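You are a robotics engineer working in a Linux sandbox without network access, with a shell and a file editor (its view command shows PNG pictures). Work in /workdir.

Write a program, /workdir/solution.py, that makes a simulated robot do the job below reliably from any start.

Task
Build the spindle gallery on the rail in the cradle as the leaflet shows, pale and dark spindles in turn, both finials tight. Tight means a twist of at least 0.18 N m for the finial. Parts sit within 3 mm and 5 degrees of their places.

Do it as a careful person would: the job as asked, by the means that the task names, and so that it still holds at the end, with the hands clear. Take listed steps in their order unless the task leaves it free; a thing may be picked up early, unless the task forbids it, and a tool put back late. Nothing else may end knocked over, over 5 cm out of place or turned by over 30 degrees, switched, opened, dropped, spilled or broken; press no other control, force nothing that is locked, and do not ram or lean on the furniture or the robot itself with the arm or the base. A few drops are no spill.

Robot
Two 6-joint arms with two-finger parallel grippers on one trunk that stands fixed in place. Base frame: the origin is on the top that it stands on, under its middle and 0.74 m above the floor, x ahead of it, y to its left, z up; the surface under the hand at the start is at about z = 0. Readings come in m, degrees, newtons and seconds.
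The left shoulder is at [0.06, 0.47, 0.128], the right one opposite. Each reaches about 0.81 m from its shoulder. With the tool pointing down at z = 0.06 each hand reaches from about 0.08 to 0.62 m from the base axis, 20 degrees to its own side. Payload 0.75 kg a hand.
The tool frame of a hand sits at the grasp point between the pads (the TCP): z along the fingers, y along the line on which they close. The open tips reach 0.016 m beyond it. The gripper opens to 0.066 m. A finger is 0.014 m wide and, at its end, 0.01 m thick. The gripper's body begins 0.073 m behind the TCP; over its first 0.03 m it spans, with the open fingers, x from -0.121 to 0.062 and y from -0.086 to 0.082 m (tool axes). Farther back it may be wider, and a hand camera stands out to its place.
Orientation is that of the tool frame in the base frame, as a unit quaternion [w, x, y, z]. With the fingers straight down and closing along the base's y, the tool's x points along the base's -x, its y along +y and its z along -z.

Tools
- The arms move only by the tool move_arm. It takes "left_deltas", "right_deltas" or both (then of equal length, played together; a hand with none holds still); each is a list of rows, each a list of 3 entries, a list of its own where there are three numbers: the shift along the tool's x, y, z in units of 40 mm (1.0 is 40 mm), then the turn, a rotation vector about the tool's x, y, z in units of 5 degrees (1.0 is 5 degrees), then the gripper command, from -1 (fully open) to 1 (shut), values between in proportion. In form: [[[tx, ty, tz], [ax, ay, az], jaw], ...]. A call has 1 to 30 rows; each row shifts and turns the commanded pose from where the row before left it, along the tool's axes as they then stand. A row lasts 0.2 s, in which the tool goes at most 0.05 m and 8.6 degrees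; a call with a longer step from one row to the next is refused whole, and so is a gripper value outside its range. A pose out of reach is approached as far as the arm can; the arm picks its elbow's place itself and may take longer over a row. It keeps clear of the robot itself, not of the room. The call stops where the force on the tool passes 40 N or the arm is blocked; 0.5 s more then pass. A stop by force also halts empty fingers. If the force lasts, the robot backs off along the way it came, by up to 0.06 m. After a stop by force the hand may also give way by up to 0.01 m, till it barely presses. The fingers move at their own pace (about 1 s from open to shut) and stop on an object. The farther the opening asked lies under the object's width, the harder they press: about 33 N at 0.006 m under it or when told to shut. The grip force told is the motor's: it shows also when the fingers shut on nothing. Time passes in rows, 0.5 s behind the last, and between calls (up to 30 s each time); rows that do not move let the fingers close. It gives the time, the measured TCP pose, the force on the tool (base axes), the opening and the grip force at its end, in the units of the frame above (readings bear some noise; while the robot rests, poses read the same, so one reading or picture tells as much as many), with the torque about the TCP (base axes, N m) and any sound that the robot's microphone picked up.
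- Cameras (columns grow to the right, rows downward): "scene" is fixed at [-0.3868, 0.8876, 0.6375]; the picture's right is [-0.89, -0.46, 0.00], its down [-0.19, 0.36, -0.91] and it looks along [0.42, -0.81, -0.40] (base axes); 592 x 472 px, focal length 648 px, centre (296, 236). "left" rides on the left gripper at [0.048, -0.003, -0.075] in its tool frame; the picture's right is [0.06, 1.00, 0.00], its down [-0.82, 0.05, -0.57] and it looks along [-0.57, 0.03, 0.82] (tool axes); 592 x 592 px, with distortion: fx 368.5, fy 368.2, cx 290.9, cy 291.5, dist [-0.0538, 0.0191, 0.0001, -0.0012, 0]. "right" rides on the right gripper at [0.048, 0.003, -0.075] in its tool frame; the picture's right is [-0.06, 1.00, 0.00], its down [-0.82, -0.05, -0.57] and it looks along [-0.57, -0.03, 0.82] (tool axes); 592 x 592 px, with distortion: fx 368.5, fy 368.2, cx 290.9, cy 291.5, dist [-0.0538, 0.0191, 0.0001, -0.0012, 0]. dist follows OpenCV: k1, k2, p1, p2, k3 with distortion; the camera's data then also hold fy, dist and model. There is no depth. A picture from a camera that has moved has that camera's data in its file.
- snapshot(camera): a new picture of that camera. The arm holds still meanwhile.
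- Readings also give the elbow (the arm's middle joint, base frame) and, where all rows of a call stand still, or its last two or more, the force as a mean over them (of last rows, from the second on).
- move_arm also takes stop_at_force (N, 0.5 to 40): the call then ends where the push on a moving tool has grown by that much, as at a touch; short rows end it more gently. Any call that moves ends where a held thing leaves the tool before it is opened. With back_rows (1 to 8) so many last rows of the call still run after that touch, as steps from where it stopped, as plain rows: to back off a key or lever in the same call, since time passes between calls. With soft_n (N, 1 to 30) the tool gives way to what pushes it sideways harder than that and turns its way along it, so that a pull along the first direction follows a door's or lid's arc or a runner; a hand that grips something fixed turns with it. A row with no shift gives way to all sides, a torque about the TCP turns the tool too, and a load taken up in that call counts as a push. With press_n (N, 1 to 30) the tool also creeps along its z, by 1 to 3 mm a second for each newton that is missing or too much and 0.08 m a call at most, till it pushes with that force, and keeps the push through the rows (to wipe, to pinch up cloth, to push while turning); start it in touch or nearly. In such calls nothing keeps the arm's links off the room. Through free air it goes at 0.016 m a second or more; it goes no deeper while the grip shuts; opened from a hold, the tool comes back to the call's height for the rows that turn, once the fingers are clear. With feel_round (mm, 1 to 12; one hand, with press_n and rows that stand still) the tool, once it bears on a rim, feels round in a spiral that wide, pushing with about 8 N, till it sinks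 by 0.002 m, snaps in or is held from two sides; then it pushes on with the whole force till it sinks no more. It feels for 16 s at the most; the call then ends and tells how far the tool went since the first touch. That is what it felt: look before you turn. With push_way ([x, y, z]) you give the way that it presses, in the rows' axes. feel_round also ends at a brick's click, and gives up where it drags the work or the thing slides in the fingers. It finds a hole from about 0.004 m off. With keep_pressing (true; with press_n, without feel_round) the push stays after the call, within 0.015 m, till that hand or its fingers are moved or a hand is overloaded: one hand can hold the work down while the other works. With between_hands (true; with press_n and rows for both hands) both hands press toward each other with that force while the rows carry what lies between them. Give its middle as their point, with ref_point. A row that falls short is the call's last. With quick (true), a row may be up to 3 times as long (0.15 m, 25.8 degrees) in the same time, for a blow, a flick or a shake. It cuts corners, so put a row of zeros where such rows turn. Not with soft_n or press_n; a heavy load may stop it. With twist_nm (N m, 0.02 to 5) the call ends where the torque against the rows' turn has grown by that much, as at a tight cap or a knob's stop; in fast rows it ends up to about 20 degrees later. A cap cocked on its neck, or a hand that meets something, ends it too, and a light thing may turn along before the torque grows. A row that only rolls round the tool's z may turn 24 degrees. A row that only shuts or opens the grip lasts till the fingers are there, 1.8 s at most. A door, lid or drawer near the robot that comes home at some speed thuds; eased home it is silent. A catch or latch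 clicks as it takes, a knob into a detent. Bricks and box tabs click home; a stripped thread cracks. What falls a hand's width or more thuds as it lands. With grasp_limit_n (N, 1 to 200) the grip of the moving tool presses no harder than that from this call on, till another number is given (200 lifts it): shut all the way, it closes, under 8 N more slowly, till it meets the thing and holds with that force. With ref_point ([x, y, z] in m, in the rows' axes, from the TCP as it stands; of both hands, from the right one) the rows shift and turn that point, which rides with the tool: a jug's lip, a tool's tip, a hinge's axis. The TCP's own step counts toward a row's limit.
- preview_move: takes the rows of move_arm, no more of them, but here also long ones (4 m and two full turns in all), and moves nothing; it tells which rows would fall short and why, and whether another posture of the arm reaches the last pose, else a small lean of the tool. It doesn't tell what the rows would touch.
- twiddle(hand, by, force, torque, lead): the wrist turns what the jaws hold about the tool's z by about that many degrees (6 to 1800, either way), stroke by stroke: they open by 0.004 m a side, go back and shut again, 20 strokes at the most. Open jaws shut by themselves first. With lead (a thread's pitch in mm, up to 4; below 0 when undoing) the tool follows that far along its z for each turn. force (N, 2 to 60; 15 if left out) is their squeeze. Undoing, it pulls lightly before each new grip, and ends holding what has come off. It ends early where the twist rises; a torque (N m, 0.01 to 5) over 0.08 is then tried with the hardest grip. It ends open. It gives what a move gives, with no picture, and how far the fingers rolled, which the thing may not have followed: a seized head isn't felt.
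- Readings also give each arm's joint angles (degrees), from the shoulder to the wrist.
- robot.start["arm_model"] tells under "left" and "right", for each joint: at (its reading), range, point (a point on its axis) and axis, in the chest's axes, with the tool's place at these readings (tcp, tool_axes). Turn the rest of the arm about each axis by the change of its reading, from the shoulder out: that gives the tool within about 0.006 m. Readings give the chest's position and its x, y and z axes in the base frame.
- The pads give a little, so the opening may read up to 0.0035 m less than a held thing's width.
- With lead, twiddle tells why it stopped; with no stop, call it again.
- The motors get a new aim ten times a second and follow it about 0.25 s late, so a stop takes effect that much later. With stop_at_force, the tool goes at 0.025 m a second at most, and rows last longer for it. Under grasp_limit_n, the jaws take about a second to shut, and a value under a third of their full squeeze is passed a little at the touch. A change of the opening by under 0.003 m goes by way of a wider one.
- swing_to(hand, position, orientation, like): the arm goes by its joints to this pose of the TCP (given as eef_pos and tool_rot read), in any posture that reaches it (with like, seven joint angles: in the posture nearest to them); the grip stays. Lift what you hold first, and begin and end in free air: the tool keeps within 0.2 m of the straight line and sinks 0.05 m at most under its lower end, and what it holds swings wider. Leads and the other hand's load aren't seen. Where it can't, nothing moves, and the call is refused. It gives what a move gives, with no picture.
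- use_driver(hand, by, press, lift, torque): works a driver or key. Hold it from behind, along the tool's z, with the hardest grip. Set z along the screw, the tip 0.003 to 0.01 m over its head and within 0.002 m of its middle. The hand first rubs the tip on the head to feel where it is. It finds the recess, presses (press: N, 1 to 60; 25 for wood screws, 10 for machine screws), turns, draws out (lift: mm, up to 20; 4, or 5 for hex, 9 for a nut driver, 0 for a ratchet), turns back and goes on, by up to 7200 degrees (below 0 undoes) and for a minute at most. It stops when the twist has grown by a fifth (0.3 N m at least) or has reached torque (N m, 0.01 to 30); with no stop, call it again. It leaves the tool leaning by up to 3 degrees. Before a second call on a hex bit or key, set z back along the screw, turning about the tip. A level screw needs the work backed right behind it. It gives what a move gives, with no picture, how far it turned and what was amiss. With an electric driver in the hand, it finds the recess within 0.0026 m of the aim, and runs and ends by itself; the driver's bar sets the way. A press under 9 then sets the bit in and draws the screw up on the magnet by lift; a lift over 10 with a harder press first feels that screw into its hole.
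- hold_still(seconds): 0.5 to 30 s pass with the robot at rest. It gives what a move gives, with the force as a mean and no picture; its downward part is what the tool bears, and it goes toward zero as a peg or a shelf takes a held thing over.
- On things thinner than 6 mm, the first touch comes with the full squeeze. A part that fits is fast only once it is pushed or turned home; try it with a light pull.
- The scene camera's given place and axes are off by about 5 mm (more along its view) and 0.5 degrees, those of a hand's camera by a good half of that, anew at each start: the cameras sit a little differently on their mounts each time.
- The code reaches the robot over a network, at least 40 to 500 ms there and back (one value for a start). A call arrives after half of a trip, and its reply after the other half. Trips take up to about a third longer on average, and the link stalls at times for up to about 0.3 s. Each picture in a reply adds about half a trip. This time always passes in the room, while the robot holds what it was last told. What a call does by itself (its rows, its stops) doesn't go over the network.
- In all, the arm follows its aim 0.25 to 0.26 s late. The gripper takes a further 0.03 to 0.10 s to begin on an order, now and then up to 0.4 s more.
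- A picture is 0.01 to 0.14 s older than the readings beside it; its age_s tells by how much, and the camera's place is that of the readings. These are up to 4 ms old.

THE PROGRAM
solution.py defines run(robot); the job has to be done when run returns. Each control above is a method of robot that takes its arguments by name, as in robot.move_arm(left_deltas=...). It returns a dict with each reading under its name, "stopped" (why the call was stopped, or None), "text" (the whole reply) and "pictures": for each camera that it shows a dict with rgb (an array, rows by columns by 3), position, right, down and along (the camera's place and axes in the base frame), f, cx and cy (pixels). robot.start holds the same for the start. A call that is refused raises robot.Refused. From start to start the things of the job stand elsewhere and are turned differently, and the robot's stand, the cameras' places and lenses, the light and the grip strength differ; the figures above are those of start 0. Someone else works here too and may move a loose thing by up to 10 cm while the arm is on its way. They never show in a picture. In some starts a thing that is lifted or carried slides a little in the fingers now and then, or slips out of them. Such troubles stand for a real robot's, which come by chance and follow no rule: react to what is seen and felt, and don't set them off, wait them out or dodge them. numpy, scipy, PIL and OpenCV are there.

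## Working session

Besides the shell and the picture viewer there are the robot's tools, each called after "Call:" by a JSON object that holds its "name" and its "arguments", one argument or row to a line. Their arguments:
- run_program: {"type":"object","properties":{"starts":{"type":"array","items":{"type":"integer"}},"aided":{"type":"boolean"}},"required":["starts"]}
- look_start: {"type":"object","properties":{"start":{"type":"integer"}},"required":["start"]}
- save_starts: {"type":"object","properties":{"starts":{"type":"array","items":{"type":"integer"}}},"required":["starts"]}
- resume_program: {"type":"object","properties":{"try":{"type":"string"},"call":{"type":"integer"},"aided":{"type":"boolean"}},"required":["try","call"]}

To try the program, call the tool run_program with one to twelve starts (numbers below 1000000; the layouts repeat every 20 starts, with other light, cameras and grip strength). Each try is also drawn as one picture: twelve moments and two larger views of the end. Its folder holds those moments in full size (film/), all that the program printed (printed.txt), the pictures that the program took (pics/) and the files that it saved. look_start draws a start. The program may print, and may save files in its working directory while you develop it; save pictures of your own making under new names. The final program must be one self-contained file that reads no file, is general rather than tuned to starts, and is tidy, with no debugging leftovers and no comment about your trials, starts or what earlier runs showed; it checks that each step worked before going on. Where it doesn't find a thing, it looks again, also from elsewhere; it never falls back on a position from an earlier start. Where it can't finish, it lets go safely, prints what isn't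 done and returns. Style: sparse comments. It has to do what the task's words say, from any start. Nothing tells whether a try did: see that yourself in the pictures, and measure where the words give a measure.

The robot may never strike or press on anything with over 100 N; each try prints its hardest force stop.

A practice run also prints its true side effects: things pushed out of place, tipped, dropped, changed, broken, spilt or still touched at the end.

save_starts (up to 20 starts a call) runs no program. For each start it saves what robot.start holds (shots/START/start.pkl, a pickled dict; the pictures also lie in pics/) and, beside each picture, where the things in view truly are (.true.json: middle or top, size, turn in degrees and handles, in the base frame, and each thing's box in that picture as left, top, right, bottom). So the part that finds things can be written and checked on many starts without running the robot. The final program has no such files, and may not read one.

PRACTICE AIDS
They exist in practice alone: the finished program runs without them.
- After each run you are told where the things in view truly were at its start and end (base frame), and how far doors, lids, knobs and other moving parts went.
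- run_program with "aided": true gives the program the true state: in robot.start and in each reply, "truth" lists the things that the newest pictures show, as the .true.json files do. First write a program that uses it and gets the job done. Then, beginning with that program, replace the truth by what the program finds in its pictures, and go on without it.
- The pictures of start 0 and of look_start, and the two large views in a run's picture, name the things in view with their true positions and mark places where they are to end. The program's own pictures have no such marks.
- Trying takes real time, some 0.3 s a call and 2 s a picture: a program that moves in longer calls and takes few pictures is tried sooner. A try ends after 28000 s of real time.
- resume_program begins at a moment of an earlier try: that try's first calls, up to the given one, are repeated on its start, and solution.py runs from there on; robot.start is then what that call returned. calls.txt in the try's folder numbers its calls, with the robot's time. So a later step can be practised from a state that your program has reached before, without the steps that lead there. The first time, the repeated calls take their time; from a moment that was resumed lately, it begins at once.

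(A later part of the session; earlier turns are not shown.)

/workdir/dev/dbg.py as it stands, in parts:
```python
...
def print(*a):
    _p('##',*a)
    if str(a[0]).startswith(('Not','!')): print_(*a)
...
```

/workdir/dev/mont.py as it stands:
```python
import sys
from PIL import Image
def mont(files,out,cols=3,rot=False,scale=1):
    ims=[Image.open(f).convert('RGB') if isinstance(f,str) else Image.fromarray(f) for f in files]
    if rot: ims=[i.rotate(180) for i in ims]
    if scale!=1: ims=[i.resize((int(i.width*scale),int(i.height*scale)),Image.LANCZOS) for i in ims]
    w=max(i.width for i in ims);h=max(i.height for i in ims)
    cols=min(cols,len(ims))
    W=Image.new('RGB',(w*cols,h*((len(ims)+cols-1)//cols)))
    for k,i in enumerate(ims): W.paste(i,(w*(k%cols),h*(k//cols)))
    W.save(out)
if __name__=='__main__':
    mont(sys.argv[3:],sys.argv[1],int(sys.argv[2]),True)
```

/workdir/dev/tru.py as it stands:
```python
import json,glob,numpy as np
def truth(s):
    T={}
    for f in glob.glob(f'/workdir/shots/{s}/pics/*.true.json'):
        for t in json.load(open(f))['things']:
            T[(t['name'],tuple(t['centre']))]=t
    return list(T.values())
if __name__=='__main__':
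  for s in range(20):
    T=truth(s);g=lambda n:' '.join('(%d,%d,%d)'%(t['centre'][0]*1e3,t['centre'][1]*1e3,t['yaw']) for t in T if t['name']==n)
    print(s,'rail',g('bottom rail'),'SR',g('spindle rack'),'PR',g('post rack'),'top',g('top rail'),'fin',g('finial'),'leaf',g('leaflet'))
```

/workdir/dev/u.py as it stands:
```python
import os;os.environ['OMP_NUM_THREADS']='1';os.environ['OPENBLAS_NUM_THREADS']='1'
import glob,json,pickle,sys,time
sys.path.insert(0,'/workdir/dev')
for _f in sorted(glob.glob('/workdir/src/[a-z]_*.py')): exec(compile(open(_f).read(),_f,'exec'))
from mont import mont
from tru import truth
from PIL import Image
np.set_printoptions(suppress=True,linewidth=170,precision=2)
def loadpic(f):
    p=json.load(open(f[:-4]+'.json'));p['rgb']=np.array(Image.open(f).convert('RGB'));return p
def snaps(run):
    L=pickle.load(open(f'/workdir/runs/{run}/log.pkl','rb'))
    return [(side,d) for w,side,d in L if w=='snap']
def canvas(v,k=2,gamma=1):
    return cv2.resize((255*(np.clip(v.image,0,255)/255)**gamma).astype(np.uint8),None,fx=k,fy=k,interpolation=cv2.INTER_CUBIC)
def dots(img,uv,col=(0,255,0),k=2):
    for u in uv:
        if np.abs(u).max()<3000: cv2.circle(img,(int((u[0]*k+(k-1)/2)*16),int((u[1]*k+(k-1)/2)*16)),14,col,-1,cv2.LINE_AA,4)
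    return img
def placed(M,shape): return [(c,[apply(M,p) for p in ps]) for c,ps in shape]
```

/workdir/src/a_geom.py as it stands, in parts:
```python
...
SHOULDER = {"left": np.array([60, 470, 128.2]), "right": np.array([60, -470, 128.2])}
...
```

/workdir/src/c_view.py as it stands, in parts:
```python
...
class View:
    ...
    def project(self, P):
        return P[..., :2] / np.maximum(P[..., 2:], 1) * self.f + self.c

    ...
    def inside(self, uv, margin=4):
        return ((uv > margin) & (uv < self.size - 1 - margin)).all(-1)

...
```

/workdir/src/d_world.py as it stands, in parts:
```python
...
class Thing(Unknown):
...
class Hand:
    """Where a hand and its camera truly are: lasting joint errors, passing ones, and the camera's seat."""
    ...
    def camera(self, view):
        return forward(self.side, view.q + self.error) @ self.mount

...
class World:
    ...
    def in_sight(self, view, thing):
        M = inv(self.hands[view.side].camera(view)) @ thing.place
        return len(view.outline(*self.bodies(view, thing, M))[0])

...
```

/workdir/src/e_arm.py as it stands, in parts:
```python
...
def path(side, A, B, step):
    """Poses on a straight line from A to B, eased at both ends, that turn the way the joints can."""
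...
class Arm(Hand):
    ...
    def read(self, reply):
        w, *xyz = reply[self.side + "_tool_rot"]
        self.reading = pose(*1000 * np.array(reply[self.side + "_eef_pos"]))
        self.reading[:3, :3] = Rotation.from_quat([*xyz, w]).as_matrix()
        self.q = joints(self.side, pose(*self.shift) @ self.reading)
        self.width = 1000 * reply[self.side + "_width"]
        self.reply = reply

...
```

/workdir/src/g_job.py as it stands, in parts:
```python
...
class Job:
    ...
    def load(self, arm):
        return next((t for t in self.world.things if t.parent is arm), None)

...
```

```bash
cd /workdir; awk '/## top rail/{f=1} f' runs/010_start0/dbg.txt | grep -v "^look\|   fit .* rail  " | cut -c1-330 | sed 's/ sd \[[^]]*\]//'
```

```text
## top rail right 7.7 lean 4 yaws 77 89
   send l 20  -> [298.6 469.1 289.7] F [-2.5, -1.5, -2.6] w 23.7 
   send r 14  -> [ 321.8 -176.6  146. ] F [0.4, 1.4, 1.3] w 23.6 
   send r 1  -> [ 322.3 -176.6  144.6] F [1.1, 0.3, 2.6] w 45.7 
   send r 8  -> [ 323.2 -177.3   56.4] F [1.0, 1.2, 1.9] w 45.7 
   send r 2  -> [ 323.7 -177.3   32.8] F [2.3, 0.7, 3.0] w 45.7 
   send r 1  -> [ 321.3 -176.4   19.8] F [1.3, 0.4, 2.8] w 45.7 
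   send r 1  -> [ 321.4 -176.3   18.4] F [0.2, -1.3, 4.5] w 23.2 
   send r 3  -> [ 319.8 -175.5   34.8] F [-0.3, -0.4, -4.0] w 23.2 
   send r 3  -> [ 319.5 -175.6   69.9] F [-0.3, 0.4, -4.3] w 23.2 
   fit 114 top rail held 0.98 263 step [ 0.11 -0.32  0.57  1.71  0.01  0.01] local [-1.52 -0.27 -9.73 -2.08  0.32  0.  ]
   send r 9  -> [236.  -90.1 149. ] F [-1.3, -4.5, -2.3] w 23.2 
   fit 115 top rail held 0.89 264 step [ 0.38  0.13  0.38  0.6   0.23 -0.07] local [-1.15 -0.15 -9.4  -1.49  0.54 -0.05]
   send r 2  -> [239.1 -87.8 135.2] F [0.9, 1.1, 1.3] w 23.2 
   fit 116 top rail held 0.81 264 step [ 0.09 -0.05  0.16  0.45  0.05  0.05] local [-1.06 -0.15 -9.25 -1.04  0.59 -0.02]
##   hover [ 1.7 -1.4 33.3  0.4  0.   0.1]
   send r 1  -> [239.  -90.2 134.2] F [3.1, 6.8, 0.3] w 23.2 
   fit 117 top rail held 0.86 263 step [ 0.13  0.04 -0.16  0.34 -0.06  0.  ] local [-0.93 -0.12 -9.4  -0.71  0.53 -0.02]
##   hover [ 0.  -1.3 35.   0.1 -0.4 -0.1]
   send r 1  -> [238.4 -90.9 131.3] F [1.1, 0.5, 1.7] w 23.2 
   fit 118 top rail held 0.84 264 step [ 0.06 -0.06  0.09  0.21  0.06  0.05] local [-0.87 -0.14 -9.32 -0.5   0.58  0.01]
##   hover [-0.7 -0.4 29.9  0.1 -0.2 -0.1]
   send r 28 {'stop_at_force': 14} -> [238.3 -89.1  99.7] F [0.2, 0.2, 0.6] w 23.2 stopped in row 28 (right hand): the force on the tool changed by as much as was asked; the commanded pose now lies on the row's li
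   fit 119 top rail held 0.74 263 step [-0.12  0.06 -0.21  0.05  0.28 -0.05] local [-0.99 -0.11 -9.51 -0.45  0.85 -0.03]
##   pushed [ 1.2  0.1 -0.9 -0.3  0.2 -0.1]
   send r 1  -> [236.7 -90.2  99.8] F [-0.5, -1.4, -1.3] w 33.9 
   send r 4  -> [235.6 -91.3 158.7] F [-0.8, 0.7, -3.1] w 33.9 
## finial right 2.6 lean 0 yaws 93 89
   send r 9  -> [  52.2 -255.2  144.6] F [0.1, 0.2, 2.1] w 33.9 
   send r 1  -> [  52.1 -255.4  143.4] F [0.9, -0.2, 2.0] w 47.8 
   fit 120 finial  1.0 50 step [ 0.05 -1.14 -1.73 -0.1   0.08  0.04]
   send r 7  -> [  52.1 -256.    63.1] F [0.7, -0.2, 2.7] w 47.8 
   fit 121 finial  0.91 64 step [ 0.67 -0.19 -0.14 -0.02 -0.09 -0.04]
   send r 2  -> [  51.9 -255.1   40.8] F [0.0, 0.5, 1.9] w 47.8 
   fit 122 finial  0.74 84 step [ 0.35 -0.05  0.19 -0.02 -0.13 -0.12]
   send r 1  -> [  51.7 -255.4   28.4] F [0.0, 0.7, 2.8] w 47.8 
   fit 123 finial  0.73 91 step [ 0.22 -0.33  0.3  -0.03 -0.2  -0.19]
   send r 1  -> [  51.7 -256.4   26.9] F [0.3, -0.3, 4.4] w 26.8 
   send r 3  -> [  52.2 -256.9   43.5] F [1.3, -1.0, -4.5] w 26.8 
   send r 3  -> [  52.2 -257.4   77.8] F [-0.5, 1.0, -3.9] w 26.8 
   fit 124 finial held 0.78 88 step [-0.27 -0.11  0.07  0.64  5.41 -0.  ] local [-0.98 -0.11 -8.81  0.68  5.33 -0.4 ]
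   send r 12  -> [ 237.6 -219.2  158.2] F [-2.5, -3.0, -1.3] w 26.8 
   fit 125 finial held 0.78 87 step [-0.05  0.05  0.06 -0.04  0.05 -0.01] local [-1.03 -0.08 -8.75  0.64  5.37 -0.4 ]
   send r 2  -> [ 235.9 -217.9  145.9] F [2.6, 3.2, 1.9] w 26.8 
   fit 126 finial held 0.74 88 step [ 0.01  0.03  0.02 -0.03  0.1  -0.  ] local [-1.01 -0.06 -8.73  0.61  5.47 -0.4 ]
##   hover [ 0.5 -0.  20.1  0.2 -0.  -0. ]
   send r 1  -> [ 235.5 -218.1  141.5] F [0.6, 0.0, 3.2] w 26.8 
   fit 127 finial held 0.74 88 step [ 0.03  0.02  0.01 -0.    0.22 -0.  ] local [-0.99 -0.05 -8.73  0.61  5.68 -0.41]
##   hover [ 0.3  0.2 15.8 -0.1  0.1 -0.1]
   send r 17 {'stop_at_force': 14} -> [ 236.2 -217.3  131.8] F [0.6, -0.7, -0.1] w 26.8 stopped in row 14 (right hand): the force on the tool changed by as much as was asked; the commanded pose now lies on the row's li
   fit 128 finial held 0.67 87 step [-0.14  0.05 -0.04 -0.06 -0.25 -0.01] local [-1.11 -0.02 -8.75  0.54  5.44 -0.41]
##   pushed [ 1.2 -0.7  5.9 -0.5 -0.7 -0.2]
## s rolled: 900.0
strokes: 6 [0.2387, -0.2129, 0.1294]
## s rolled: 730.0
strokes: 5 [0.2414, -0.2151, 0.1289]
## s rolled: 583.0
strokes: 6
stopped: the twist at the wrist rose to the torque asked for [0.2429, -0.2127, 0.1295]
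   send r 1  -> [ 240.5 -220.3  130. ] F [0.5, 0.3, 0.4] w 38.1 
   send r 4  -> [ 240.6 -219.1  184.7] F [1.3, 0.9, -3.6] w 38.1 
## finial right 5.7 lean 0 yaws 92 89
   send r 8  -> [ 121.2 -103.4  142.9] F [0.2, 0.6, 2.9] w 38.1 
   send r 1  -> [ 121.2 -103.   139.7] F [0.0, 1.9, 2.2] w 48.2 
   fit 132 finial  0.98 50 step [ 0.53 -1.83 -1.64 -0.16  0.05 -0.03]
   send r 7  -> [ 120.4 -103.4   64. ] F [0.1, 0.6, 2.7] w 48.2 
   fit 133 finial  0.84 69 step [ 0.89 -0.96  0.5  -0.02 -0.17  0.01]
   send r 2  -> [ 122.  -104.2   40.6] F [-1.4, 0.3, 2.1] w 48.2 
   fit 134 finial  0.72 83 step [ 0.47  0.06  0.29 -0.06 -0.11 -0.18]
   send r 1  -> [ 121.8 -104.2   29.3] F [-0.3, 1.0, 2.5] w 48.2 
   fit 135 finial  0.72 89 step [ 0.08 -0.14  0.14 -0.05 -0.1  -0.08]
   send r 1  -> [ 121.3 -105.2   27.7] F [1.3, 0.6, 7.8] w 26.4 
   send r 3  -> [ 121.2 -105.2   44.7] F [0.3, -0.2, -4.3] w 26.4 
   send r 3  -> [ 120.9 -105.5   80.2] F [0.1, 0.4, -3.9] w 26.4 
   fit 136 finial held 0.81 85 step [-0.5  -0.08  0.68  0.67  5.32 -0.  ] local [ 0.15 -0.08 -9.02  0.75  4.97  0.02]
   send r 13  -> [238.1  36.9 157.6] F [0.1, 3.2, 2.3] w 26.4 
   fit 137 finial held 0.74 86 step [ 0.07  0.02 -0.02 -0.07  0.38 -0.01] local [ 0.22 -0.07 -9.04  0.67  5.34  0.02]
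   send r 2  -> [239.4  36.4 149.4] F [3.3, 11.1, 1.2] w 26.4 
   fit 138 finial held 0.66 86 step [ 0.03  0.   -0.05 -0.04  0.14 -0.01] local [ 0.25 -0.07 -9.1   0.64  5.47  0.01]
##   hover [ 0.1  0.1 23.5 -0.1 -0.2  0.1]
   send r 1  -> [238.9  35.9 138.1] F [-2.3, -4.9, -1.2] w 26.4 
   fit 139 finial held 0.78 86 step [ 0.   -0.01  0.   -0.04  0.14 -0.01] local [ 0.25 -0.07 -9.09  0.61  5.61  0.01]
##   hover [-1.3  0.6  9.2  0.2  0.7 -0.3]
   send r 1  -> [239.4  36.3 143.7] F [-0.8, 0.7, -3.4] w 26.4 
   fit 140 finial held 0.67 86 step [ 0.03  0.01 -0.04 -0.02  0.03 -0.01] local [ 0.27 -0.06 -9.13  0.59  5.65  0.  ]
##   hover [ 1.  -0.5 20.  -0.4 -0.4  0. ]
   send r 1  -> [238.7  34.9 140.7] F [1.3, 1.2, 2.1] w 26.4 
   fit 141 finial held 0.73 86 step [ 0.01  0.    0.01 -0.02  0.06 -0.01] local [ 0.28 -0.06 -9.12  0.57  5.7  -0.01]
##   hover [-0.9  0.1 12.  -0.1  0.4  0. ]
   send r 14 {'stop_at_force': 14} -> [238.6  35.3 131. ] F [-2.6, -5.0, -4.5] w 26.4 stopped in row 12 (right hand): the force on the tool changed by as much as was asked; the commanded pose now lies on the row's li
   fit 142 finial held 0.6 85 step [-0.01 -0.01 -0.05 -0.04 -0.33 -0.01] local [ 0.27 -0.07 -9.16  0.53  5.38 -0.01]
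##   pushed [-0.6  0.1  5.8 -0.  -0.2 -0. ]
## s rolled: 400.0
strokes: 6 [0.2366, 0.0407, 0.1257]
## s rolled: 305.0
strokes: 5
stopped: the arm has no room for the strokes [0.2351, 0.0442, 0.1308]
   send r 1  -> [237.5  35.  131.3] F [-0.7, -0.7, 1.2] w 38.5 
   send r 4  -> [237.4  34.5 191.8] F [-2.7, -9.2, -4.0] w 38.5 
```

View /workdir/runs/010_start0/film.png

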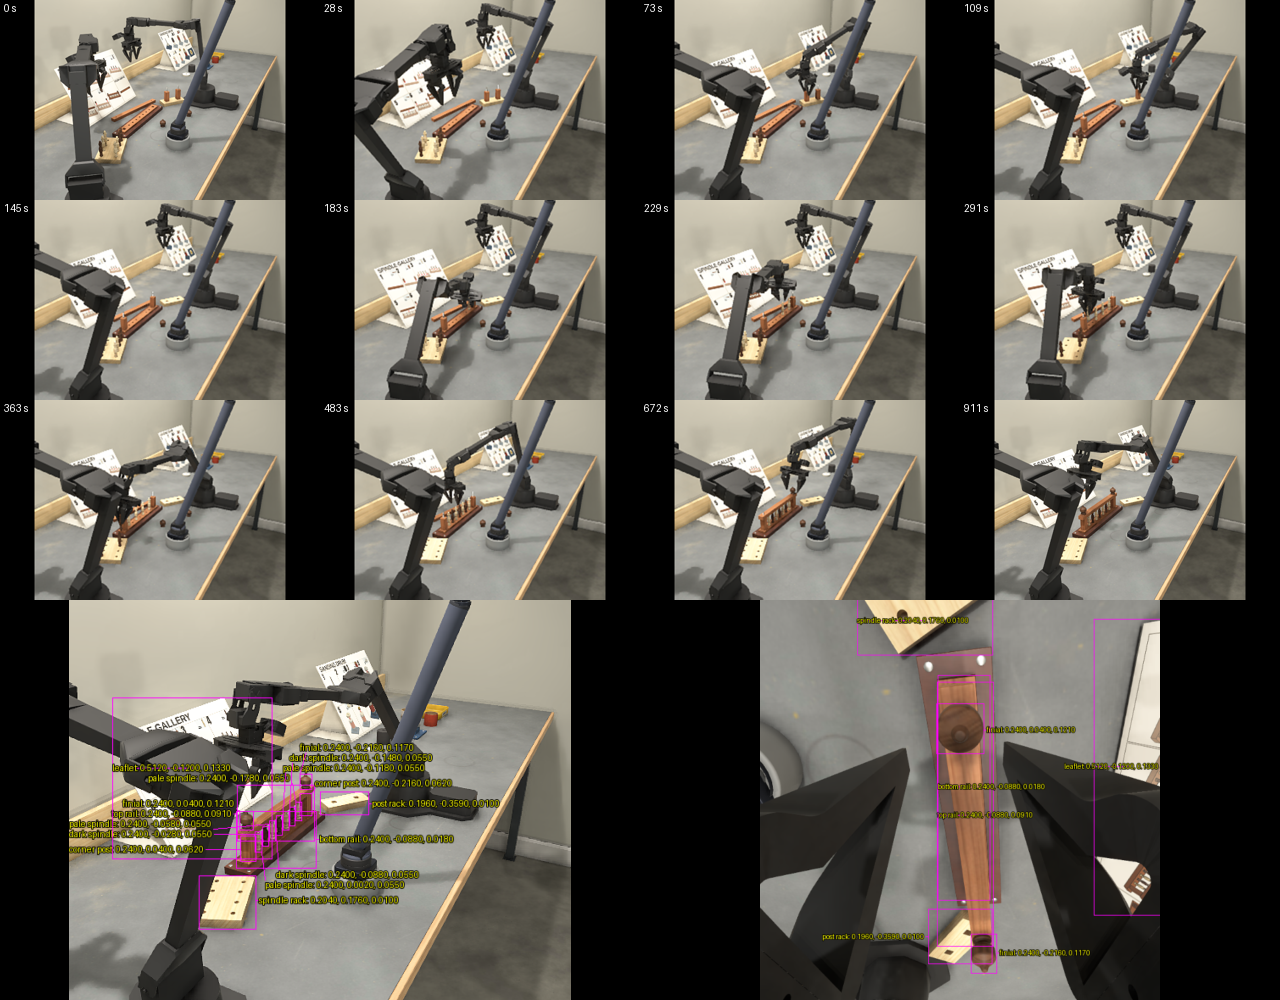

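```bash
cd /workdir; grep -n -B1 -A1 twiddle runs/010_start0/calls.txt | tr '\n' ';'; echo; python - <<'E'
import pickle
s=pickle.load(open('shots/0/start.pkl','rb'))
for j in s['arm_model']['right']['joints'] if 'joints' in s['arm_model']['right'] else [s['arm_model']['right']]: print(j)
E
for s in 1 7 8; do echo == $s; tail -12 runs/010_start$s/dbg.txt | cut -c1-200| sed 's/ sd \[[^]]*\]//'; done; grep locate runs/010_start[78]/dbg.txt; python -c "
import sys;sys.path.insert(0,'dev')
from mont import mont
mont(['runs/010_start1/v080.jpg','runs/010_start7/v035.jpg','runs/010_start8/v013.jpg','runs/010_start0/v123.jpg','runs/010_start0/v127.jpg','runs/010_start0/v118.jpg'],'/tmp/m.jpg',3,False,0.55)"
```

```text
318-318 542.3 s snapshot;319:319 607.1 s twiddle;320-320 607.4 s snapshot;321:321 671.9 s twiddle;322-322 672.2 s snapshot;323:323 747.5 s twiddle;324-324 747.8 s snapshot;--;351-351 785.8 s snapshot;352:352 851.8 s twiddle;353-353 852.1 s snapshot;354:354 907.0 s twiddle;355-355 907.3 s snapshot;
{'at': [16.86, 8.92, 0.0, 79.69, -0.15, 92.04, 16.76], 'range': [[-175.0, 175.0], [-104.0, 70.0], [0.0, 0.0], [2.0, 178.0], [-175.0, 175.0], [-105.0, 126.0], [-175.0, 175.0]], 'point': [[0.06, -0.47, -0.048], [0.06, -0.47, 0.0], [0.06, -0.47, 0.0], [0.1608, -0.4395, 0.2872], [0.3521, -0.3815, 0.292], [0.4478, -0.3525, 0.2945], [0.4468, -0.3531, 0.1897]], 'axis': [[0.0, 0.0, 1.0], [-0.29, 0.957, 0.0], [0.0, 0.0, 0.0], [-0.29, 0.957, 0.0], [0.9567, 0.2899, 0.0243], [-0.2899, 0.957, -0.0026], [-0.01, -0.0058, -0.9999]], 'slides': [False, False, False, False, False, False, False], 'tcp': [0.4459, -0.3536, 0.0947], 'tool_axes': [[-1.0, -0.0007, 0.0092], [-0.0008, 1.0, -0.0058], [-0.0092, -0.0058, -0.9999]]}
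== 1
   fit 78 dark held 0.45 175 step [-0.08 -0.01  0.04  0.04 -0.02 -0.  ] local [ -0.92   0.05 -11.81  -0.24  25.99  -0.15]
   fit 78 rail  0.96 301 step [ 0.04  0.03 -0.01  0.01 -0.04 -0.01]
##   hover [-1.  -0.4 15.8 -0.   0.3  0.1]
   send l 1  -> [ 234.8 -143.2   79.2] F [0.8, -1.9, 1.7] w 12.6 
look 79 left t 345.1 at [ 234.9 -143.2   79.3] w 12.6
   fit 79 dark held 0.44 174 step [-0.01 -0.01  0.03  0.05 -0.14 -0.  ] local [ -0.92   0.05 -11.81  -0.24  25.99  -0.15]
   fit 79 rail  0.95 307 step [-0.04  0.07 -0.01  0.01 -0.03 -0.  ]
##   hover [-0.4 -0.3 13.4  0.   0.1  0. ]
   send l 15 {'stop_at_force': 14} -> [ 235.7 -142.7   65.3] F [-0.6, 1.5, 7.4] w 12.6 
look 80 left t 349.8 at [ 235.9 -142.9   65.8] w 12.6
   fit 80 dark held 0.34 174 step [ 0.01 -0.05  0.01  0.06  0.11 -0.  ] local [ -0.92   0.05 -11.81  -0.24  25.99  -0.15]
## Not done: the dark has moved in the fingers
== 7
   send r 17  -> [ 301.2 -467.2  291.2] F [4.6, 1.0, 3.2] w 32.1 
   send l 14  -> [246.7 390.9 146.9] F [0.5, 1.0, 2.6] w 66.0 
   send l 1  -> [246.9 390.3 145.9] F [0.6, 0.8, 2.5] w 29.8 
look 33 left t 141.8 at [248.4 391.2 147.8] w 29.8
   fit 33 spindle rack  0.68 428 step [ 4.3  -2.62  5.54 -0.13  0.44  0.7 ]
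   send l 4  -> [249.  394.8  95.2] F [0.4, 0.1, 4.0] w 29.8 
look 34 left t 143.6 at [249.  394.8  95.7] w 29.8
   fit 34 spindle rack  0.67 422 step [ 0.5   0.71 -0.02  0.19  0.01 -0.19]
   send l 2  -> [246.3 398.9  73. ] F [-0.5, -1.3, 3.2] w 29.8 
look 35 left t 145.2 at [246.  398.9  72.8] w 29.8
   fit 35 spindle rack  0.53 420 step [ 0.33  0.54 -0.15 -0.07  0.05  0.28]
## Not done: the spindle rack is not where it was
== 8
look 10 right t 68.2 at [ 237.4 -369.4  143.8] w 42.0
   fit 10 post rack  0.73 279 step [ 0.5  -0.82  1.26 -0.08 -0.2  -0.38]
   send r 4  -> [ 234.  -370.8   99.8] F [0.4, -1.0, 3.4] w 42.0 
look 11 right t 70.5 at [ 233.9 -370.8   99.7] w 42.0
   fit 11 post rack  0.7 423 step [-0.05 -0.25  0.48 -0.01 -0.06 -0.1 ]
   send r 2  -> [ 234.1 -370.8   77. ] F [-0.6, 1.4, 3.3] w 42.0 
look 12 right t 72.6 at [ 234.3 -370.9   76.1] w 42.0
   fit 12 post rack  0.61 463 step [-0.1  -0.36 -0.28  0.    0.03 -0.04]
   send r 1  -> [ 236.5 -370.1   64.2] F [-0.2, 0.3, 3.5] w 42.0 
look 13 right t 74.4 at [ 236.3 -369.9   64.2] w 42.0
   fit 13 post rack  0.59 446 step [ 0.23  0.11  0.35 -0.1  -0.07 -0.02]
## Not done: the post rack is not where it was
runs/010_start7/dbg.txt:locate rail True [288.5  41.4  -0. ] 89.4
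runs/010_start7/dbg.txt:locate leaflet True [450. -75.   0.] -84.0
runs/010_start7/dbg.txt:locate spindle rack True [275.3 325.6  -0. ] 90.4
runs/010_start7/dbg.txt:locate post rack True [ 235.4 -242.4   -0. ] 56.5
runs/010_start7/dbg.txt:locate top rail True [379.9  41.1   8. ] 87.5
runs/010_start7/dbg.txt:locate finial True [ 128.1 -333.5   18. ] 0.8
runs/010_start7/dbg.txt:locate finial True [ 279.2 -384.9   18. ] -7.7
runs/010_start8/dbg.txt:locate rail True [282.3 -41.4  -0. ] 91.9
runs/010_start8/dbg.txt:locate leaflet True [435.   62.5   0. ] -88.0
runs/010_start8/dbg.txt:locate spindle rack True [315.  245.8   0. ] 91.8
runs/010_start8/dbg.txt:locate post rack True [ 237.4 -334.9   -0. ] 92.9
runs/010_start8/dbg.txt:locate top rail True [373.8 -50.8   8. ] 93.4
runs/010_start8/dbg.txt:locate finial True [  66.2 -137.4   18. ] -1.7
runs/010_start8/dbg.txt:locate finial True [ 519.2 -227.3   18. ] -1.0
```

View /tmp/m.jpg

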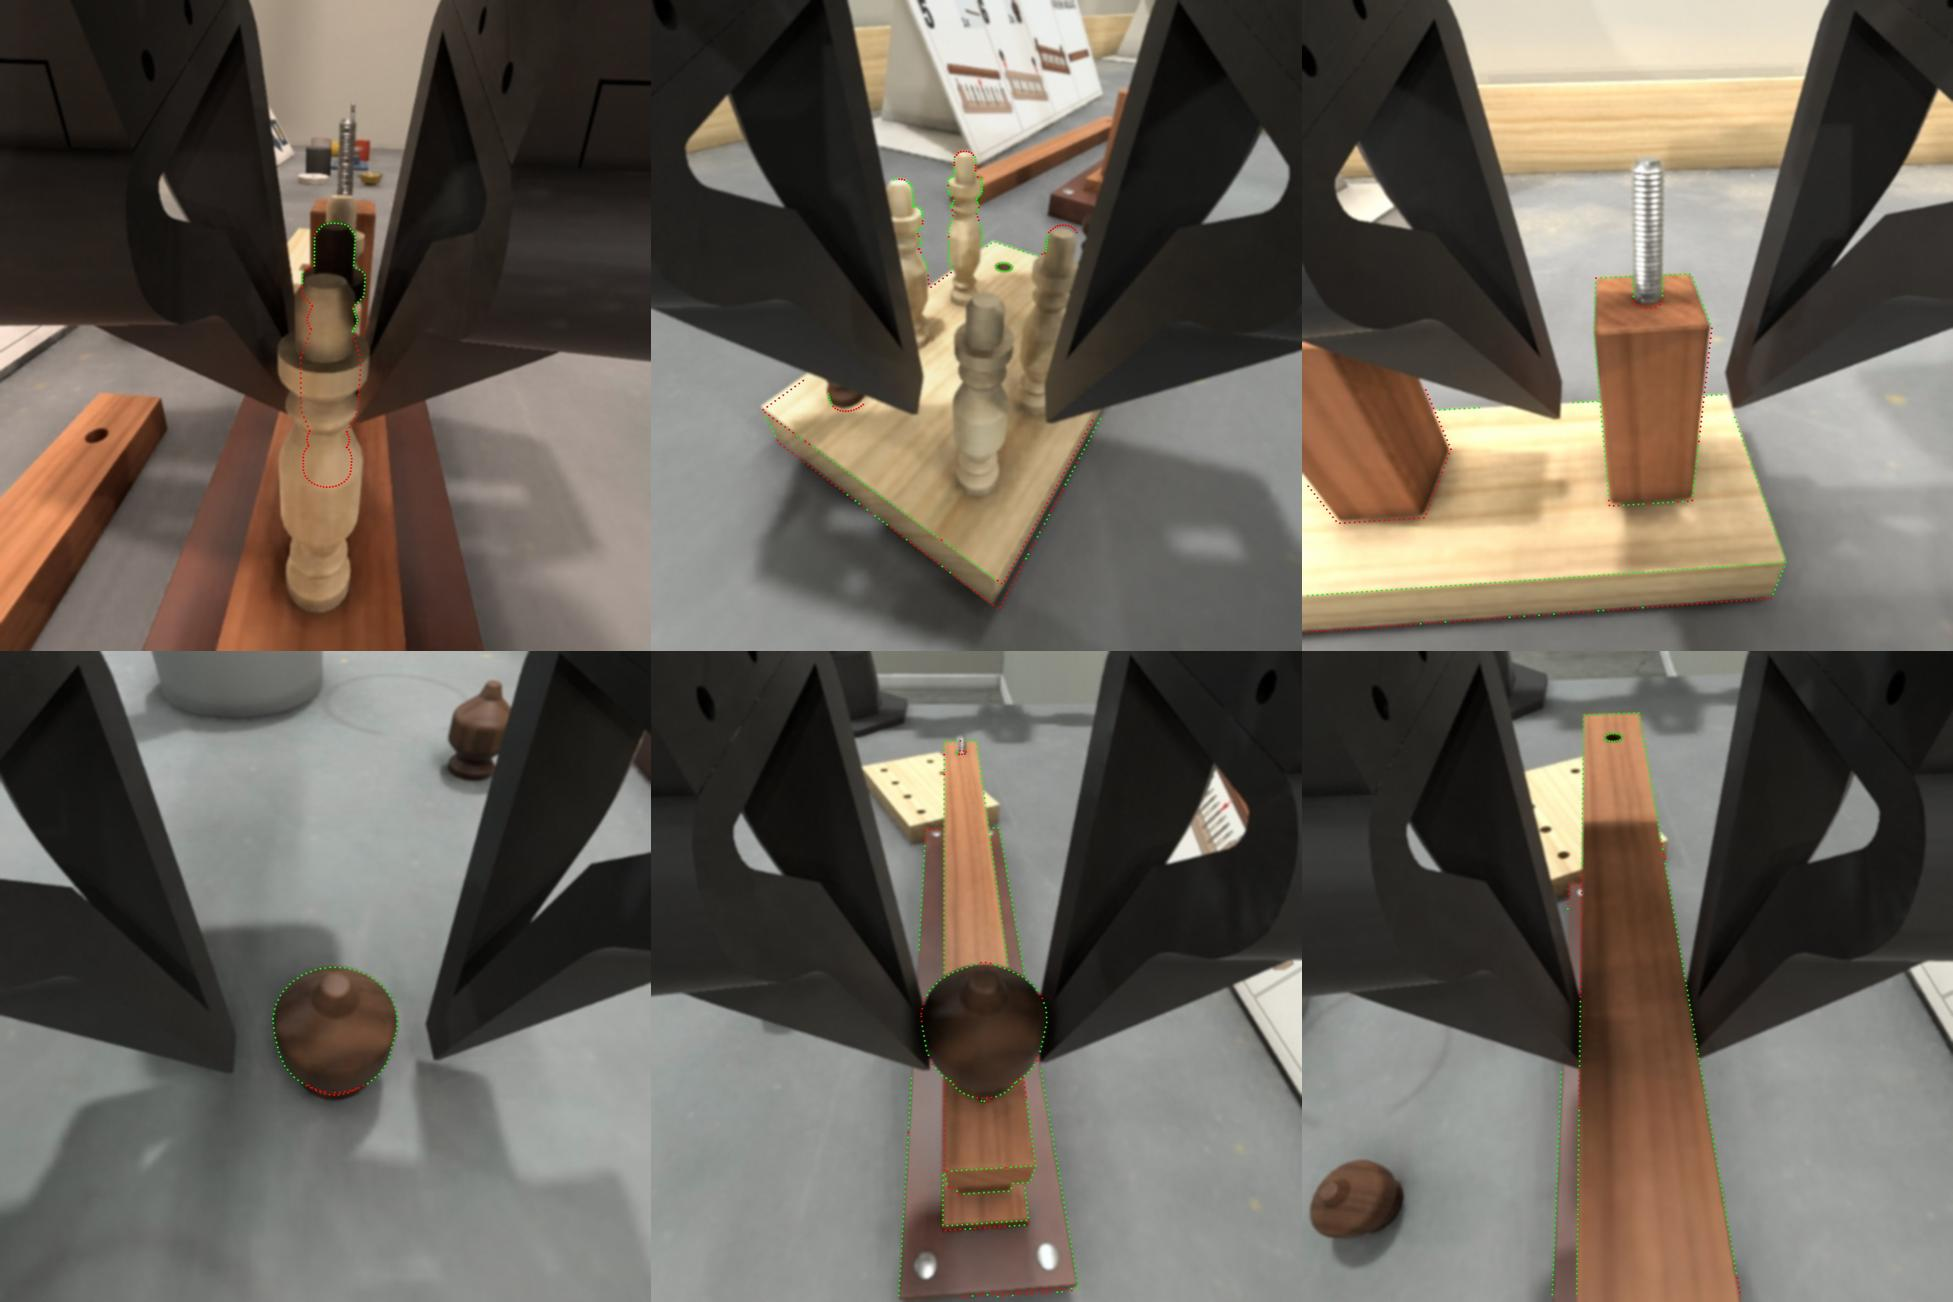

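```bash
cd /workdir; cat > solution.py <<'E'
import numpy as np
def run(robot):
    def show(tag,r):
        print(tag,r['clock'],'p',(1000*np.array(r['right_eef_pos'])).round(1),'F',r['right_ft_force'],'T',r['right_ft_torque'],'w',r['right_width'],'g',r['right_grasp_force'],'q5',r['right_joint angles'][-1],(r['stopped'] or '')[:90], r.get('sound',''))
        return r
    def roll(deg,jaw,step=24,lead=1,**o):
        n=int(np.ceil(abs(deg)/step))
        return robot.move_arm(right_deltas=[[[0,0,lead*deg/n/360/40],[0,0,deg/n/5],jaw]]*n,**o)
    r=show('start',robot.start);print(r['right_joint angles'], [k for k in r])
    op=1-2*37/66
    for i in range(9):
        q5=r['right_joint angles'][-1]
        r=show('turn',roll(150-q5,1,twist_nm=0.08,grasp_limit_n=15))
        if r['stopped']: break
        r=show('open',robot.move_arm(right_deltas=[[[0,0,0],[0,0,0],op]]))
        r=show('back',roll(-300,op,lead=0))
        r=show('shut',robot.move_arm(right_deltas=[[[0,0,0],[0,0,0],1]]))
    print(r['text'][-600:])
    robot.snapshot(camera='right')
    r=show('open',robot.move_arm(right_deltas=[[[0,0,0],[0,0,0],op]]))
    r=show('back',roll(-60-r['right_joint angles'][-1],op,lead=0))
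    r=show('shut',robot.move_arm(right_deltas=[[[0,0,0],[0,0,0],1]],grasp_limit_n=200))
    for i in range(20):
        r=show('step',roll(3,1))
        if abs(r['right_ft_torque'][2])>0.4: break
    r=show('open',robot.move_arm(right_deltas=[[[0,0,0],[0,0,0],op]]))
E
```

```text
(no output)
```

Call:
{"name": "resume_program", "arguments": {
  "try": "010_start0",
  "call": 351
}}

```text
start 0: the program ran to its end; ended at 865 s after 61 calls; force stops 0; side effects: none; picture: runs/011_start0/film.png
truly, at the start (base frame, m): top rail middle [0.324, -0.176, 0.008], turned -102.0 degrees; pale spindle middle [0.158, 0.212, 0.047], turned -65.0 degrees; dark spindle middle [0.188, 0.147, 0.047], turned -65.0 degrees; pale spindle middle [0.173, 0.18, 0.047], turned -65.0 degrees; dark spindle middle [0.203, 0.114, 0.047], turned -65.0 degrees; pale spindle middle [0.239, 0.17, 0.047], turned -65.0 degrees; dark spindle middle [0.209, 0.236, 0.047], turned -65.0 degrees; pale spindle middle [0.224, 0.203, 0.047], turned -65.0 degrees; corner post middle [0.218, -0.329, 0.054], turned -125.0 degrees; corner post middle [0.177, -0.386, 0.054], turned -125.0 degrees; finial middle [0.057, -0.258, 0.018], turned 67.0 degrees; finial middle [0.124, -0.104, 0.018], turned -138.0 degrees; spindle rack middle [0.206, 0.175, 0.01], turned -65.0 degrees; leaflet middle [0.512, -0.12, 0.133], turned -90.0 degrees; bottom rail middle [0.24, -0.088, 0.018], turned -90.0 degrees; post rack middle [0.197, -0.357, 0.01], turned -125.0 degrees
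truly, at the end (base frame, m): top rail middle [0.324, -0.176, 0.008], turned -102.0 degrees; pale spindle middle [0.24, -0.178, 0.055], turned -106.0 degrees; dark spindle middle [0.24, -0.088, 0.055], turned -88.0 degrees; pale spindle middle [0.24, -0.118, 0.055], turned -87.0 degrees; dark spindle middle [0.24, -0.148, 0.055], turned -59.0 degrees; pale spindle middle [0.24, 0.002, 0.055], turned -30.0 degrees; dark spindle middle [0.24, -0.028, 0.055], turned -104.0 degrees; pale spindle middle [0.24, -0.058, 0.055], turned -74.0 degrees; corner post middle [0.24, 0.04, 0.062], turned -90.0 degrees; corner post middle [0.24, -0.216, 0.062], turned -90.0 degrees; finial middle [0.24, -0.216, 0.117], turned -145.0 degrees; finial middle [0.124, -0.104, 0.018], turned -138.0 degrees; bottom rail middle [0.24, -0.088, 0.018], turned -90.0 degrees; spindle rack middle [0.202, 0.177, 0.01], turned -64.0 degrees; leaflet middle [0.512, -0.12, 0.133], turned -90.0 degrees; post rack middle [0.196, -0.359, 0.01], turned -125.0 degrees
 the tool's z of: [320.0, -20.0]
chest position: [-0.0001, -0.0, 0.1282]
chest axes: [[1.0, 0.0, 0.0], [0.0, 1.0, 0.0], [0.0, 0.0, 1.0]]
open 839.2 p [326.9  32.3 133.6] F [-3.4, -7.5, -3.1] T [0.13, -0.11, -0.02] w 0.037 g 0.1 q5 -150.2  
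back 841.0 p [327.3  32.9 136.1] F [-1.2, -1.7, -1.1] T [0.02, -0.04, 0.04] w 0.037 g 0.1 q5 -60.3  
shut 842.6 p [327.  33. 136.] F [-0.2, -0.6, -0.6] T [-0.04, -0.06, -0.04] w 0.0 g 25.5 q5 -60.1  
step 843.6 p [327.6  32.7 135.9] F [0.1, 2.3, 1.6] T [-0.09, 0.1, 0.01] w 0.0 g 26.0 q5 -57.1  
step 845.0 p [327.9  33.  134.6] F [-2.0, -1.8, -1.1] T [0.1, -0.07, 0.02] w 0.0 g 25.6 q5 -54.1  
step 846.1 p [327.2  32.1 136.3] F [-1.5, -2.5, -0.8] T [-0.08, 0.02, -0.01] w 0.0 g 26.0 q5 -51.0  
step 847.1 p [327.6  33.1 136.3] F [-1.1, -3.0, -0.7] T [0.07, -0.04, 0.0] w 0.0 g 25.9 q5 -48.1  
step 848.1 p [327.1  32.4 136. ] F [-2.7, -4.8, -1.6] T [0.05, -0.03, 0.04] w 0.0 g 26.2 q5 -45.0  
step 849.1 p [327.8  33.5 135.8] F [1.2, 4.7, 2.6] T [-0.15, 0.0, 0.02] w 0.0 g 25.8 q5 -42.0  
step 850.1 p [327.   31.9 135.8] F [-3.9, -8.2, -2.9] T [0.08, -0.09, 0.03] w 0.0 g 25.6 q5 -39.3  
step 851.2 p [327.6  33.2 135.5] F [1.4, 4.7, 3.3] T [-0.16, 0.0, -0.02] w 0.0 g 26.0 q5 -36.3  
step 852.2 p [327.2  32.3 136.3] F [-0.2, -0.4, 0.8] T [-0.1, 0.1, -0.02] w 0.0 g 25.2 q5 -33.2  
step 853.3 p [327.4  32.8 134.1] F [-2.7, -3.4, -1.6] T [0.05, -0.07, 0.03] w 0.0 g 25.6 q5 -30.1  
step 854.3 p [327.5  32.9 134.2] F [3.0, 4.4, 2.1] T [-0.13, 0.0, -0.01] w 0.0 g 25.8 q5 -27.0  
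step 855.3 p [327.2  32.5 135.9] F [-0.5, -3.7, -0.6] T [0.0, 0.02, 0.0] w 0.0 g 25.5 q5 -24.2  
step 856.4 p [327.8  33.3 135.4] F [2.9, 5.2, 2.4] T [-0.15, 0.03, 0.02] w 0.0 g 25.7 q5 -21.1  
step 857.5 p [327.3  32.4 135.5] F [-4.6, -8.1, -2.1] T [0.12, -0.09, -0.03] w 0.0 g 25.9 q5 -18.0  
step 858.5 p [327.7  33.6 136.4] F [-0.1, -1.0, 1.0] T [0.04, 0.04, 0.03] w 0.0 g 25.9 q5 -15.1  
step 859.6 p [327.3  32.6 135.7] F [2.3, 4.1, 1.8] T [-0.13, 0.01, -0.02] w 0.0 g 26.1 q5 -12.1  
step 860.8 p [327.6  33.3 135. ] F [3.2, 4.1, 1.8] T [-0.11, 0.06, 0.02] w 0.0 g 25.7 q5 -9.0  
step 861.8 p [328.   32.6 133.6] F [1.1, 2.5, 0.9] T [0.02, 0.0, 0.03] w 0.0 g 26.1 q5 -6.0  
step 862.8 p [326.4  32.6 133.5] F [-3.4, -6.0, -3.0] T [0.08, -0.12, 0.02] w 0.0 g 25.4 q5 -3.1  
step 863.9 p [326.7  32.5 135.3] F [-5.0, -7.0, -3.5] T [0.12, -0.05, -0.01] w 0.0 g 26.2 q5 -0.1  
open 865.3 p [327.3  33.7 135. ] F [2.3, 3.3, 1.7] T [-0.11, 0.06, 0.02] w 0.0369 g 0.0 q5 0.1
```

```bash
cd /workdir; head -8 runs/011_start0/printed.txt | cut -c1-420; tail -5 runs/011_start0/calls.txt; python - <<'E'
exec(open('dev/u.py').read())
for t in truth(0):
    print(t['name'],t['size'],end='; ')
E
ls runs/010_start0/pics | sed -n '1,3p;240,246p'
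```

```text
start 738.4 p [326.3  31.6 153.8] F [0.6, 1.0, 2.3] T [-0.16, 0.05, -0.01] w 0.0 g 25.8 q5 -4.8  
[61.4, 38.6, 0.0, 46.7, 1.7, 84.6, -4.8] ['stopped', 'text', 'clock', 'left_eef_pos', 'left_tool_rot', 'left_ft_force', 'left_ft_torque', 'left_width', 'left_grasp_force', 'left_joint angles', 'left_elbow', 'right_eef_pos', 'right_tool_rot', 'right_ft_force', 'right_ft_torque', 'right_width', 'right_grasp_force', 'right_joint angles', 'right_elbow', 'chest position', 'chest axes', 'taken', 'pictures', 'arm_model']
turn 740.8 p [326.6  31.2 151.4] F [0.4, -0.2, 2.0] T [-0.11, -0.01, -0.02] w 0.0 g 25.8 q5 149.3  
open 742.4 p [326.3  30.8 150.4] F [-3.4, -7.1, -1.4] T [0.12, -0.09, -0.04] w 0.0368 g 0.0 q5 149.8  
back 745.8 p [326.5  30.9 149.1] F [-2.1, -4.6, -1.1] T [0.12, -0.04, 0.0] w 0.0368 g 0.0 q5 -149.3  
shut 748.5 p [326.3  30.2 149.7] F [-5.4, -9.3, -3.0] T [0.11, -0.1, 0.03] w 0.0002 g 19.7 q5 -150.1  
turn 752.1 p [326.1  31.1 146.7] F [-3.8, -7.6, -2.2] T [-0.02, -0.05, 0.01] w 0.0002 g 19.5 q5 149.2  
open 753.7 p [326.6  31.5 148.2] F [-3.1, -6.0, -1.4] T [0.13, -0.04, 0.0] w 0.037 g 0.0 q5 149.7  
408 860.8 s move_arm
409 861.8 s move_arm
410 862.8 s move_arm
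411 863.9 s move_arm
412 865.3 s move_arm
top rail [0.3, 0.024, 0.016]; pale spindle [0.014, 0.014, 0.076]; dark spindle [0.014, 0.014, 0.076]; pale spindle [0.014, 0.014, 0.076]; dark spindle [0.014, 0.014, 0.076]; pale spindle [0.014, 0.014, 0.076]; dark spindle [0.014, 0.014, 0.076]; pale spindle [0.014, 0.014, 0.076]; corner post [0.022, 0.022, 0.097]; corner post [0.022, 0.022, 0.097]; finial [0.028, 0.028, 0.036]; finial [0.028, 0.028, 0.036]; spindle rack [0.15, 0.096, 0.019]; leaflet [0.42, 0.193, 0.265]; bottom rail [0.3, 0.034, 0.019]; post rack [0.13, 0.056, 0.019]; 000_left.json
000_left.png
000_right.json
329_right.png
331_right.json
331_right.png
333_right.json
333_right.png
339_right.json
339_right.png
```

View /workdir/runs/011_start0/film.png

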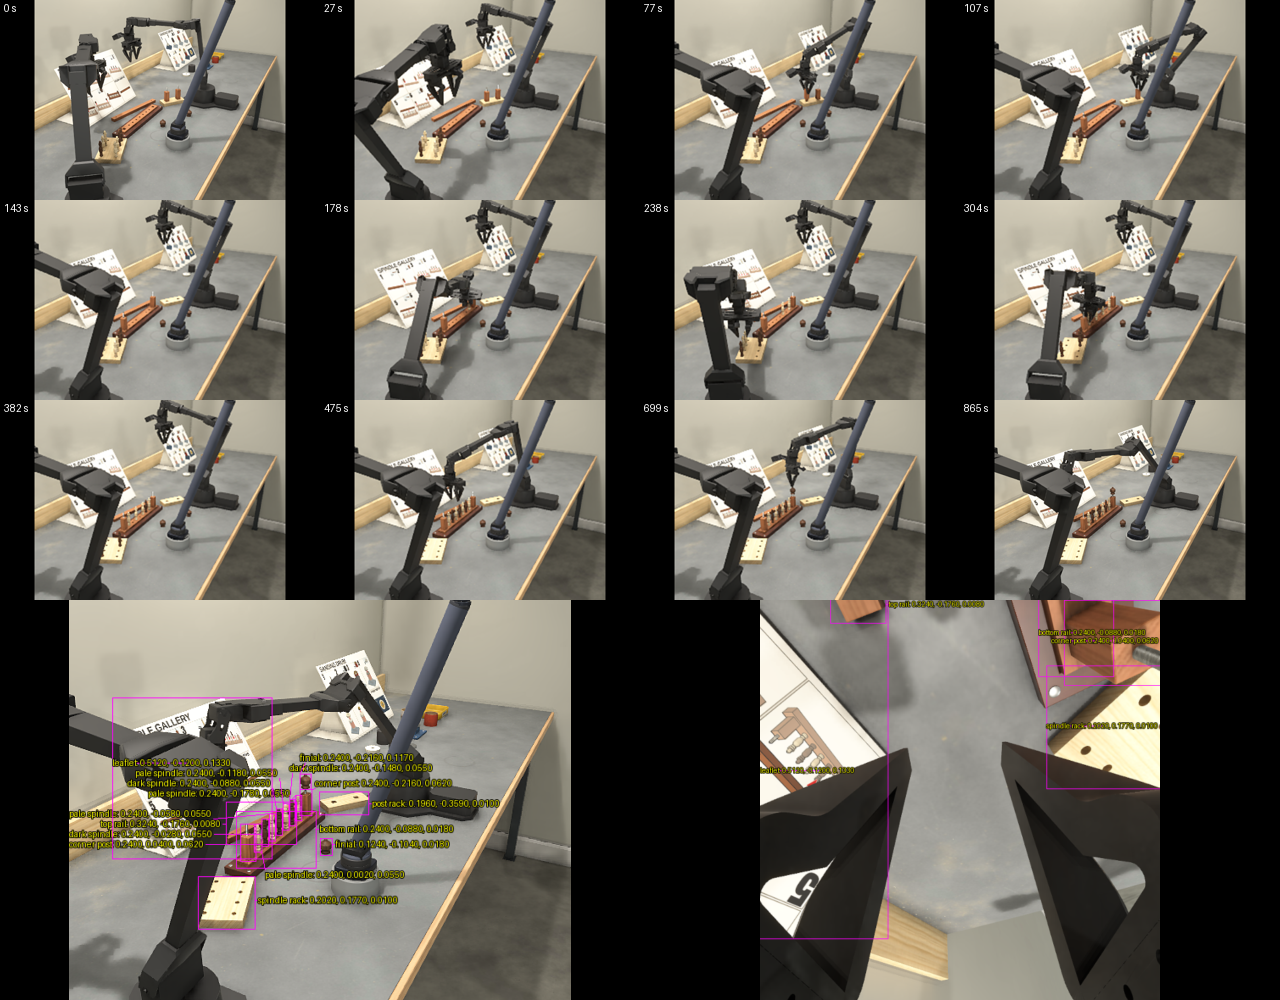

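```bash
cd /workdir; grep -n -B6 "tool's z of" runs/011_start0/printed.txt | cut -c1-300 | tail -8; cat > dev/st.py <<'E'
exec(open('/workdir/dev/u.py').read())
def restore(run,n):
    x,P,things,q,width,side=pickle.load(open(f'/workdir/runs/{run}/st{n:03d}.pkl','rb'))
    W=World();H={s:Hand(W,s) for s in SHOULDER}
    for k,p,b in things: Thing(W,k)
    for t,(k,p,b) in zip(W.things,things): t.parent=H[p] if isinstance(p,str) else None if p is None else W.things[p];t.base=b
    W.x,W.P=x,P
    f=sorted(g for g in glob.glob(f'/workdir/runs/{run}/pics/*.png') if '/000_' not in g)[n-1]
    v=View(side,loadpic(f),width);H[side].q=H[side].last_seen=v.q;v.camera=H[side].camera(v);v.n=n
    return W,v
E
cat > /tmp/f.py <<'E'
exec(open('/workdir/dev/st.py').read())
out=[]
for n in range(20,124):
    W,v=restore('010_start0',n)
    for t in W.things:
        if t.kind=='finial' and t.known and not t.held:
            M=inv(v.camera)@t.place;uv=v.project(M[:3,3])
            ang=np.degrees(np.arccos(abs(M[:3,2]@M[:3,3])/norm(M[:3,3])))
            if M[2,3]>30 and v.inside(uv,40) and W.in_sight(v,t)>35: out.append((round(ang),round(norm(M[:3,3])),n,uv,v,M))
out.sort(key=lambda o:-o[0]/o[1]**.5)
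print([o[:3] for o in out[:12]])
ims=[]
for a,d,n,uv,v,M in out[:6]:
    s=int(v.f[0]*30/M[2,3]);im=cv2.getRectSubPix(v.image.astype(np.float32),(2*s,2*s),tuple(map(float,uv)))
    im=cv2.resize((255*(np.clip(im,0,255)/255)**.6).astype(np.uint8),(480,480),interpolation=cv2.INTER_CUBIC);ims.append(im[::-1,::-1].copy())
mont(ims,'/tmp/m.jpg',3)
E
python /tmp/f.py
```

```text
44-right_mean force: [-0.09, -0.29, 0.1]
45-right_ft_torque: [-0.08, 0.07, -0.04]
46-right_width: 0.0
47-right_grasp_force: 19.4
48-right_joint angles: [61.4, 39.5, 0.0, 48.9, 1.7, 82.1, -150.2]
49-right_elbow: [0.1721, -0.2623, 0.3224]
50:right joints allow a turn about the tool's z of: [320.0, -20.0]
[(68, 226, 123), (65, 230, 122), (60, 241, 121), (70, 367, 60), (67, 375, 59), (60, 400, 58), (69, 552, 58), (28, 96, 123), (46, 290, 120), (25, 107, 122), (33, 221, 118), (32, 225, 116)]
```

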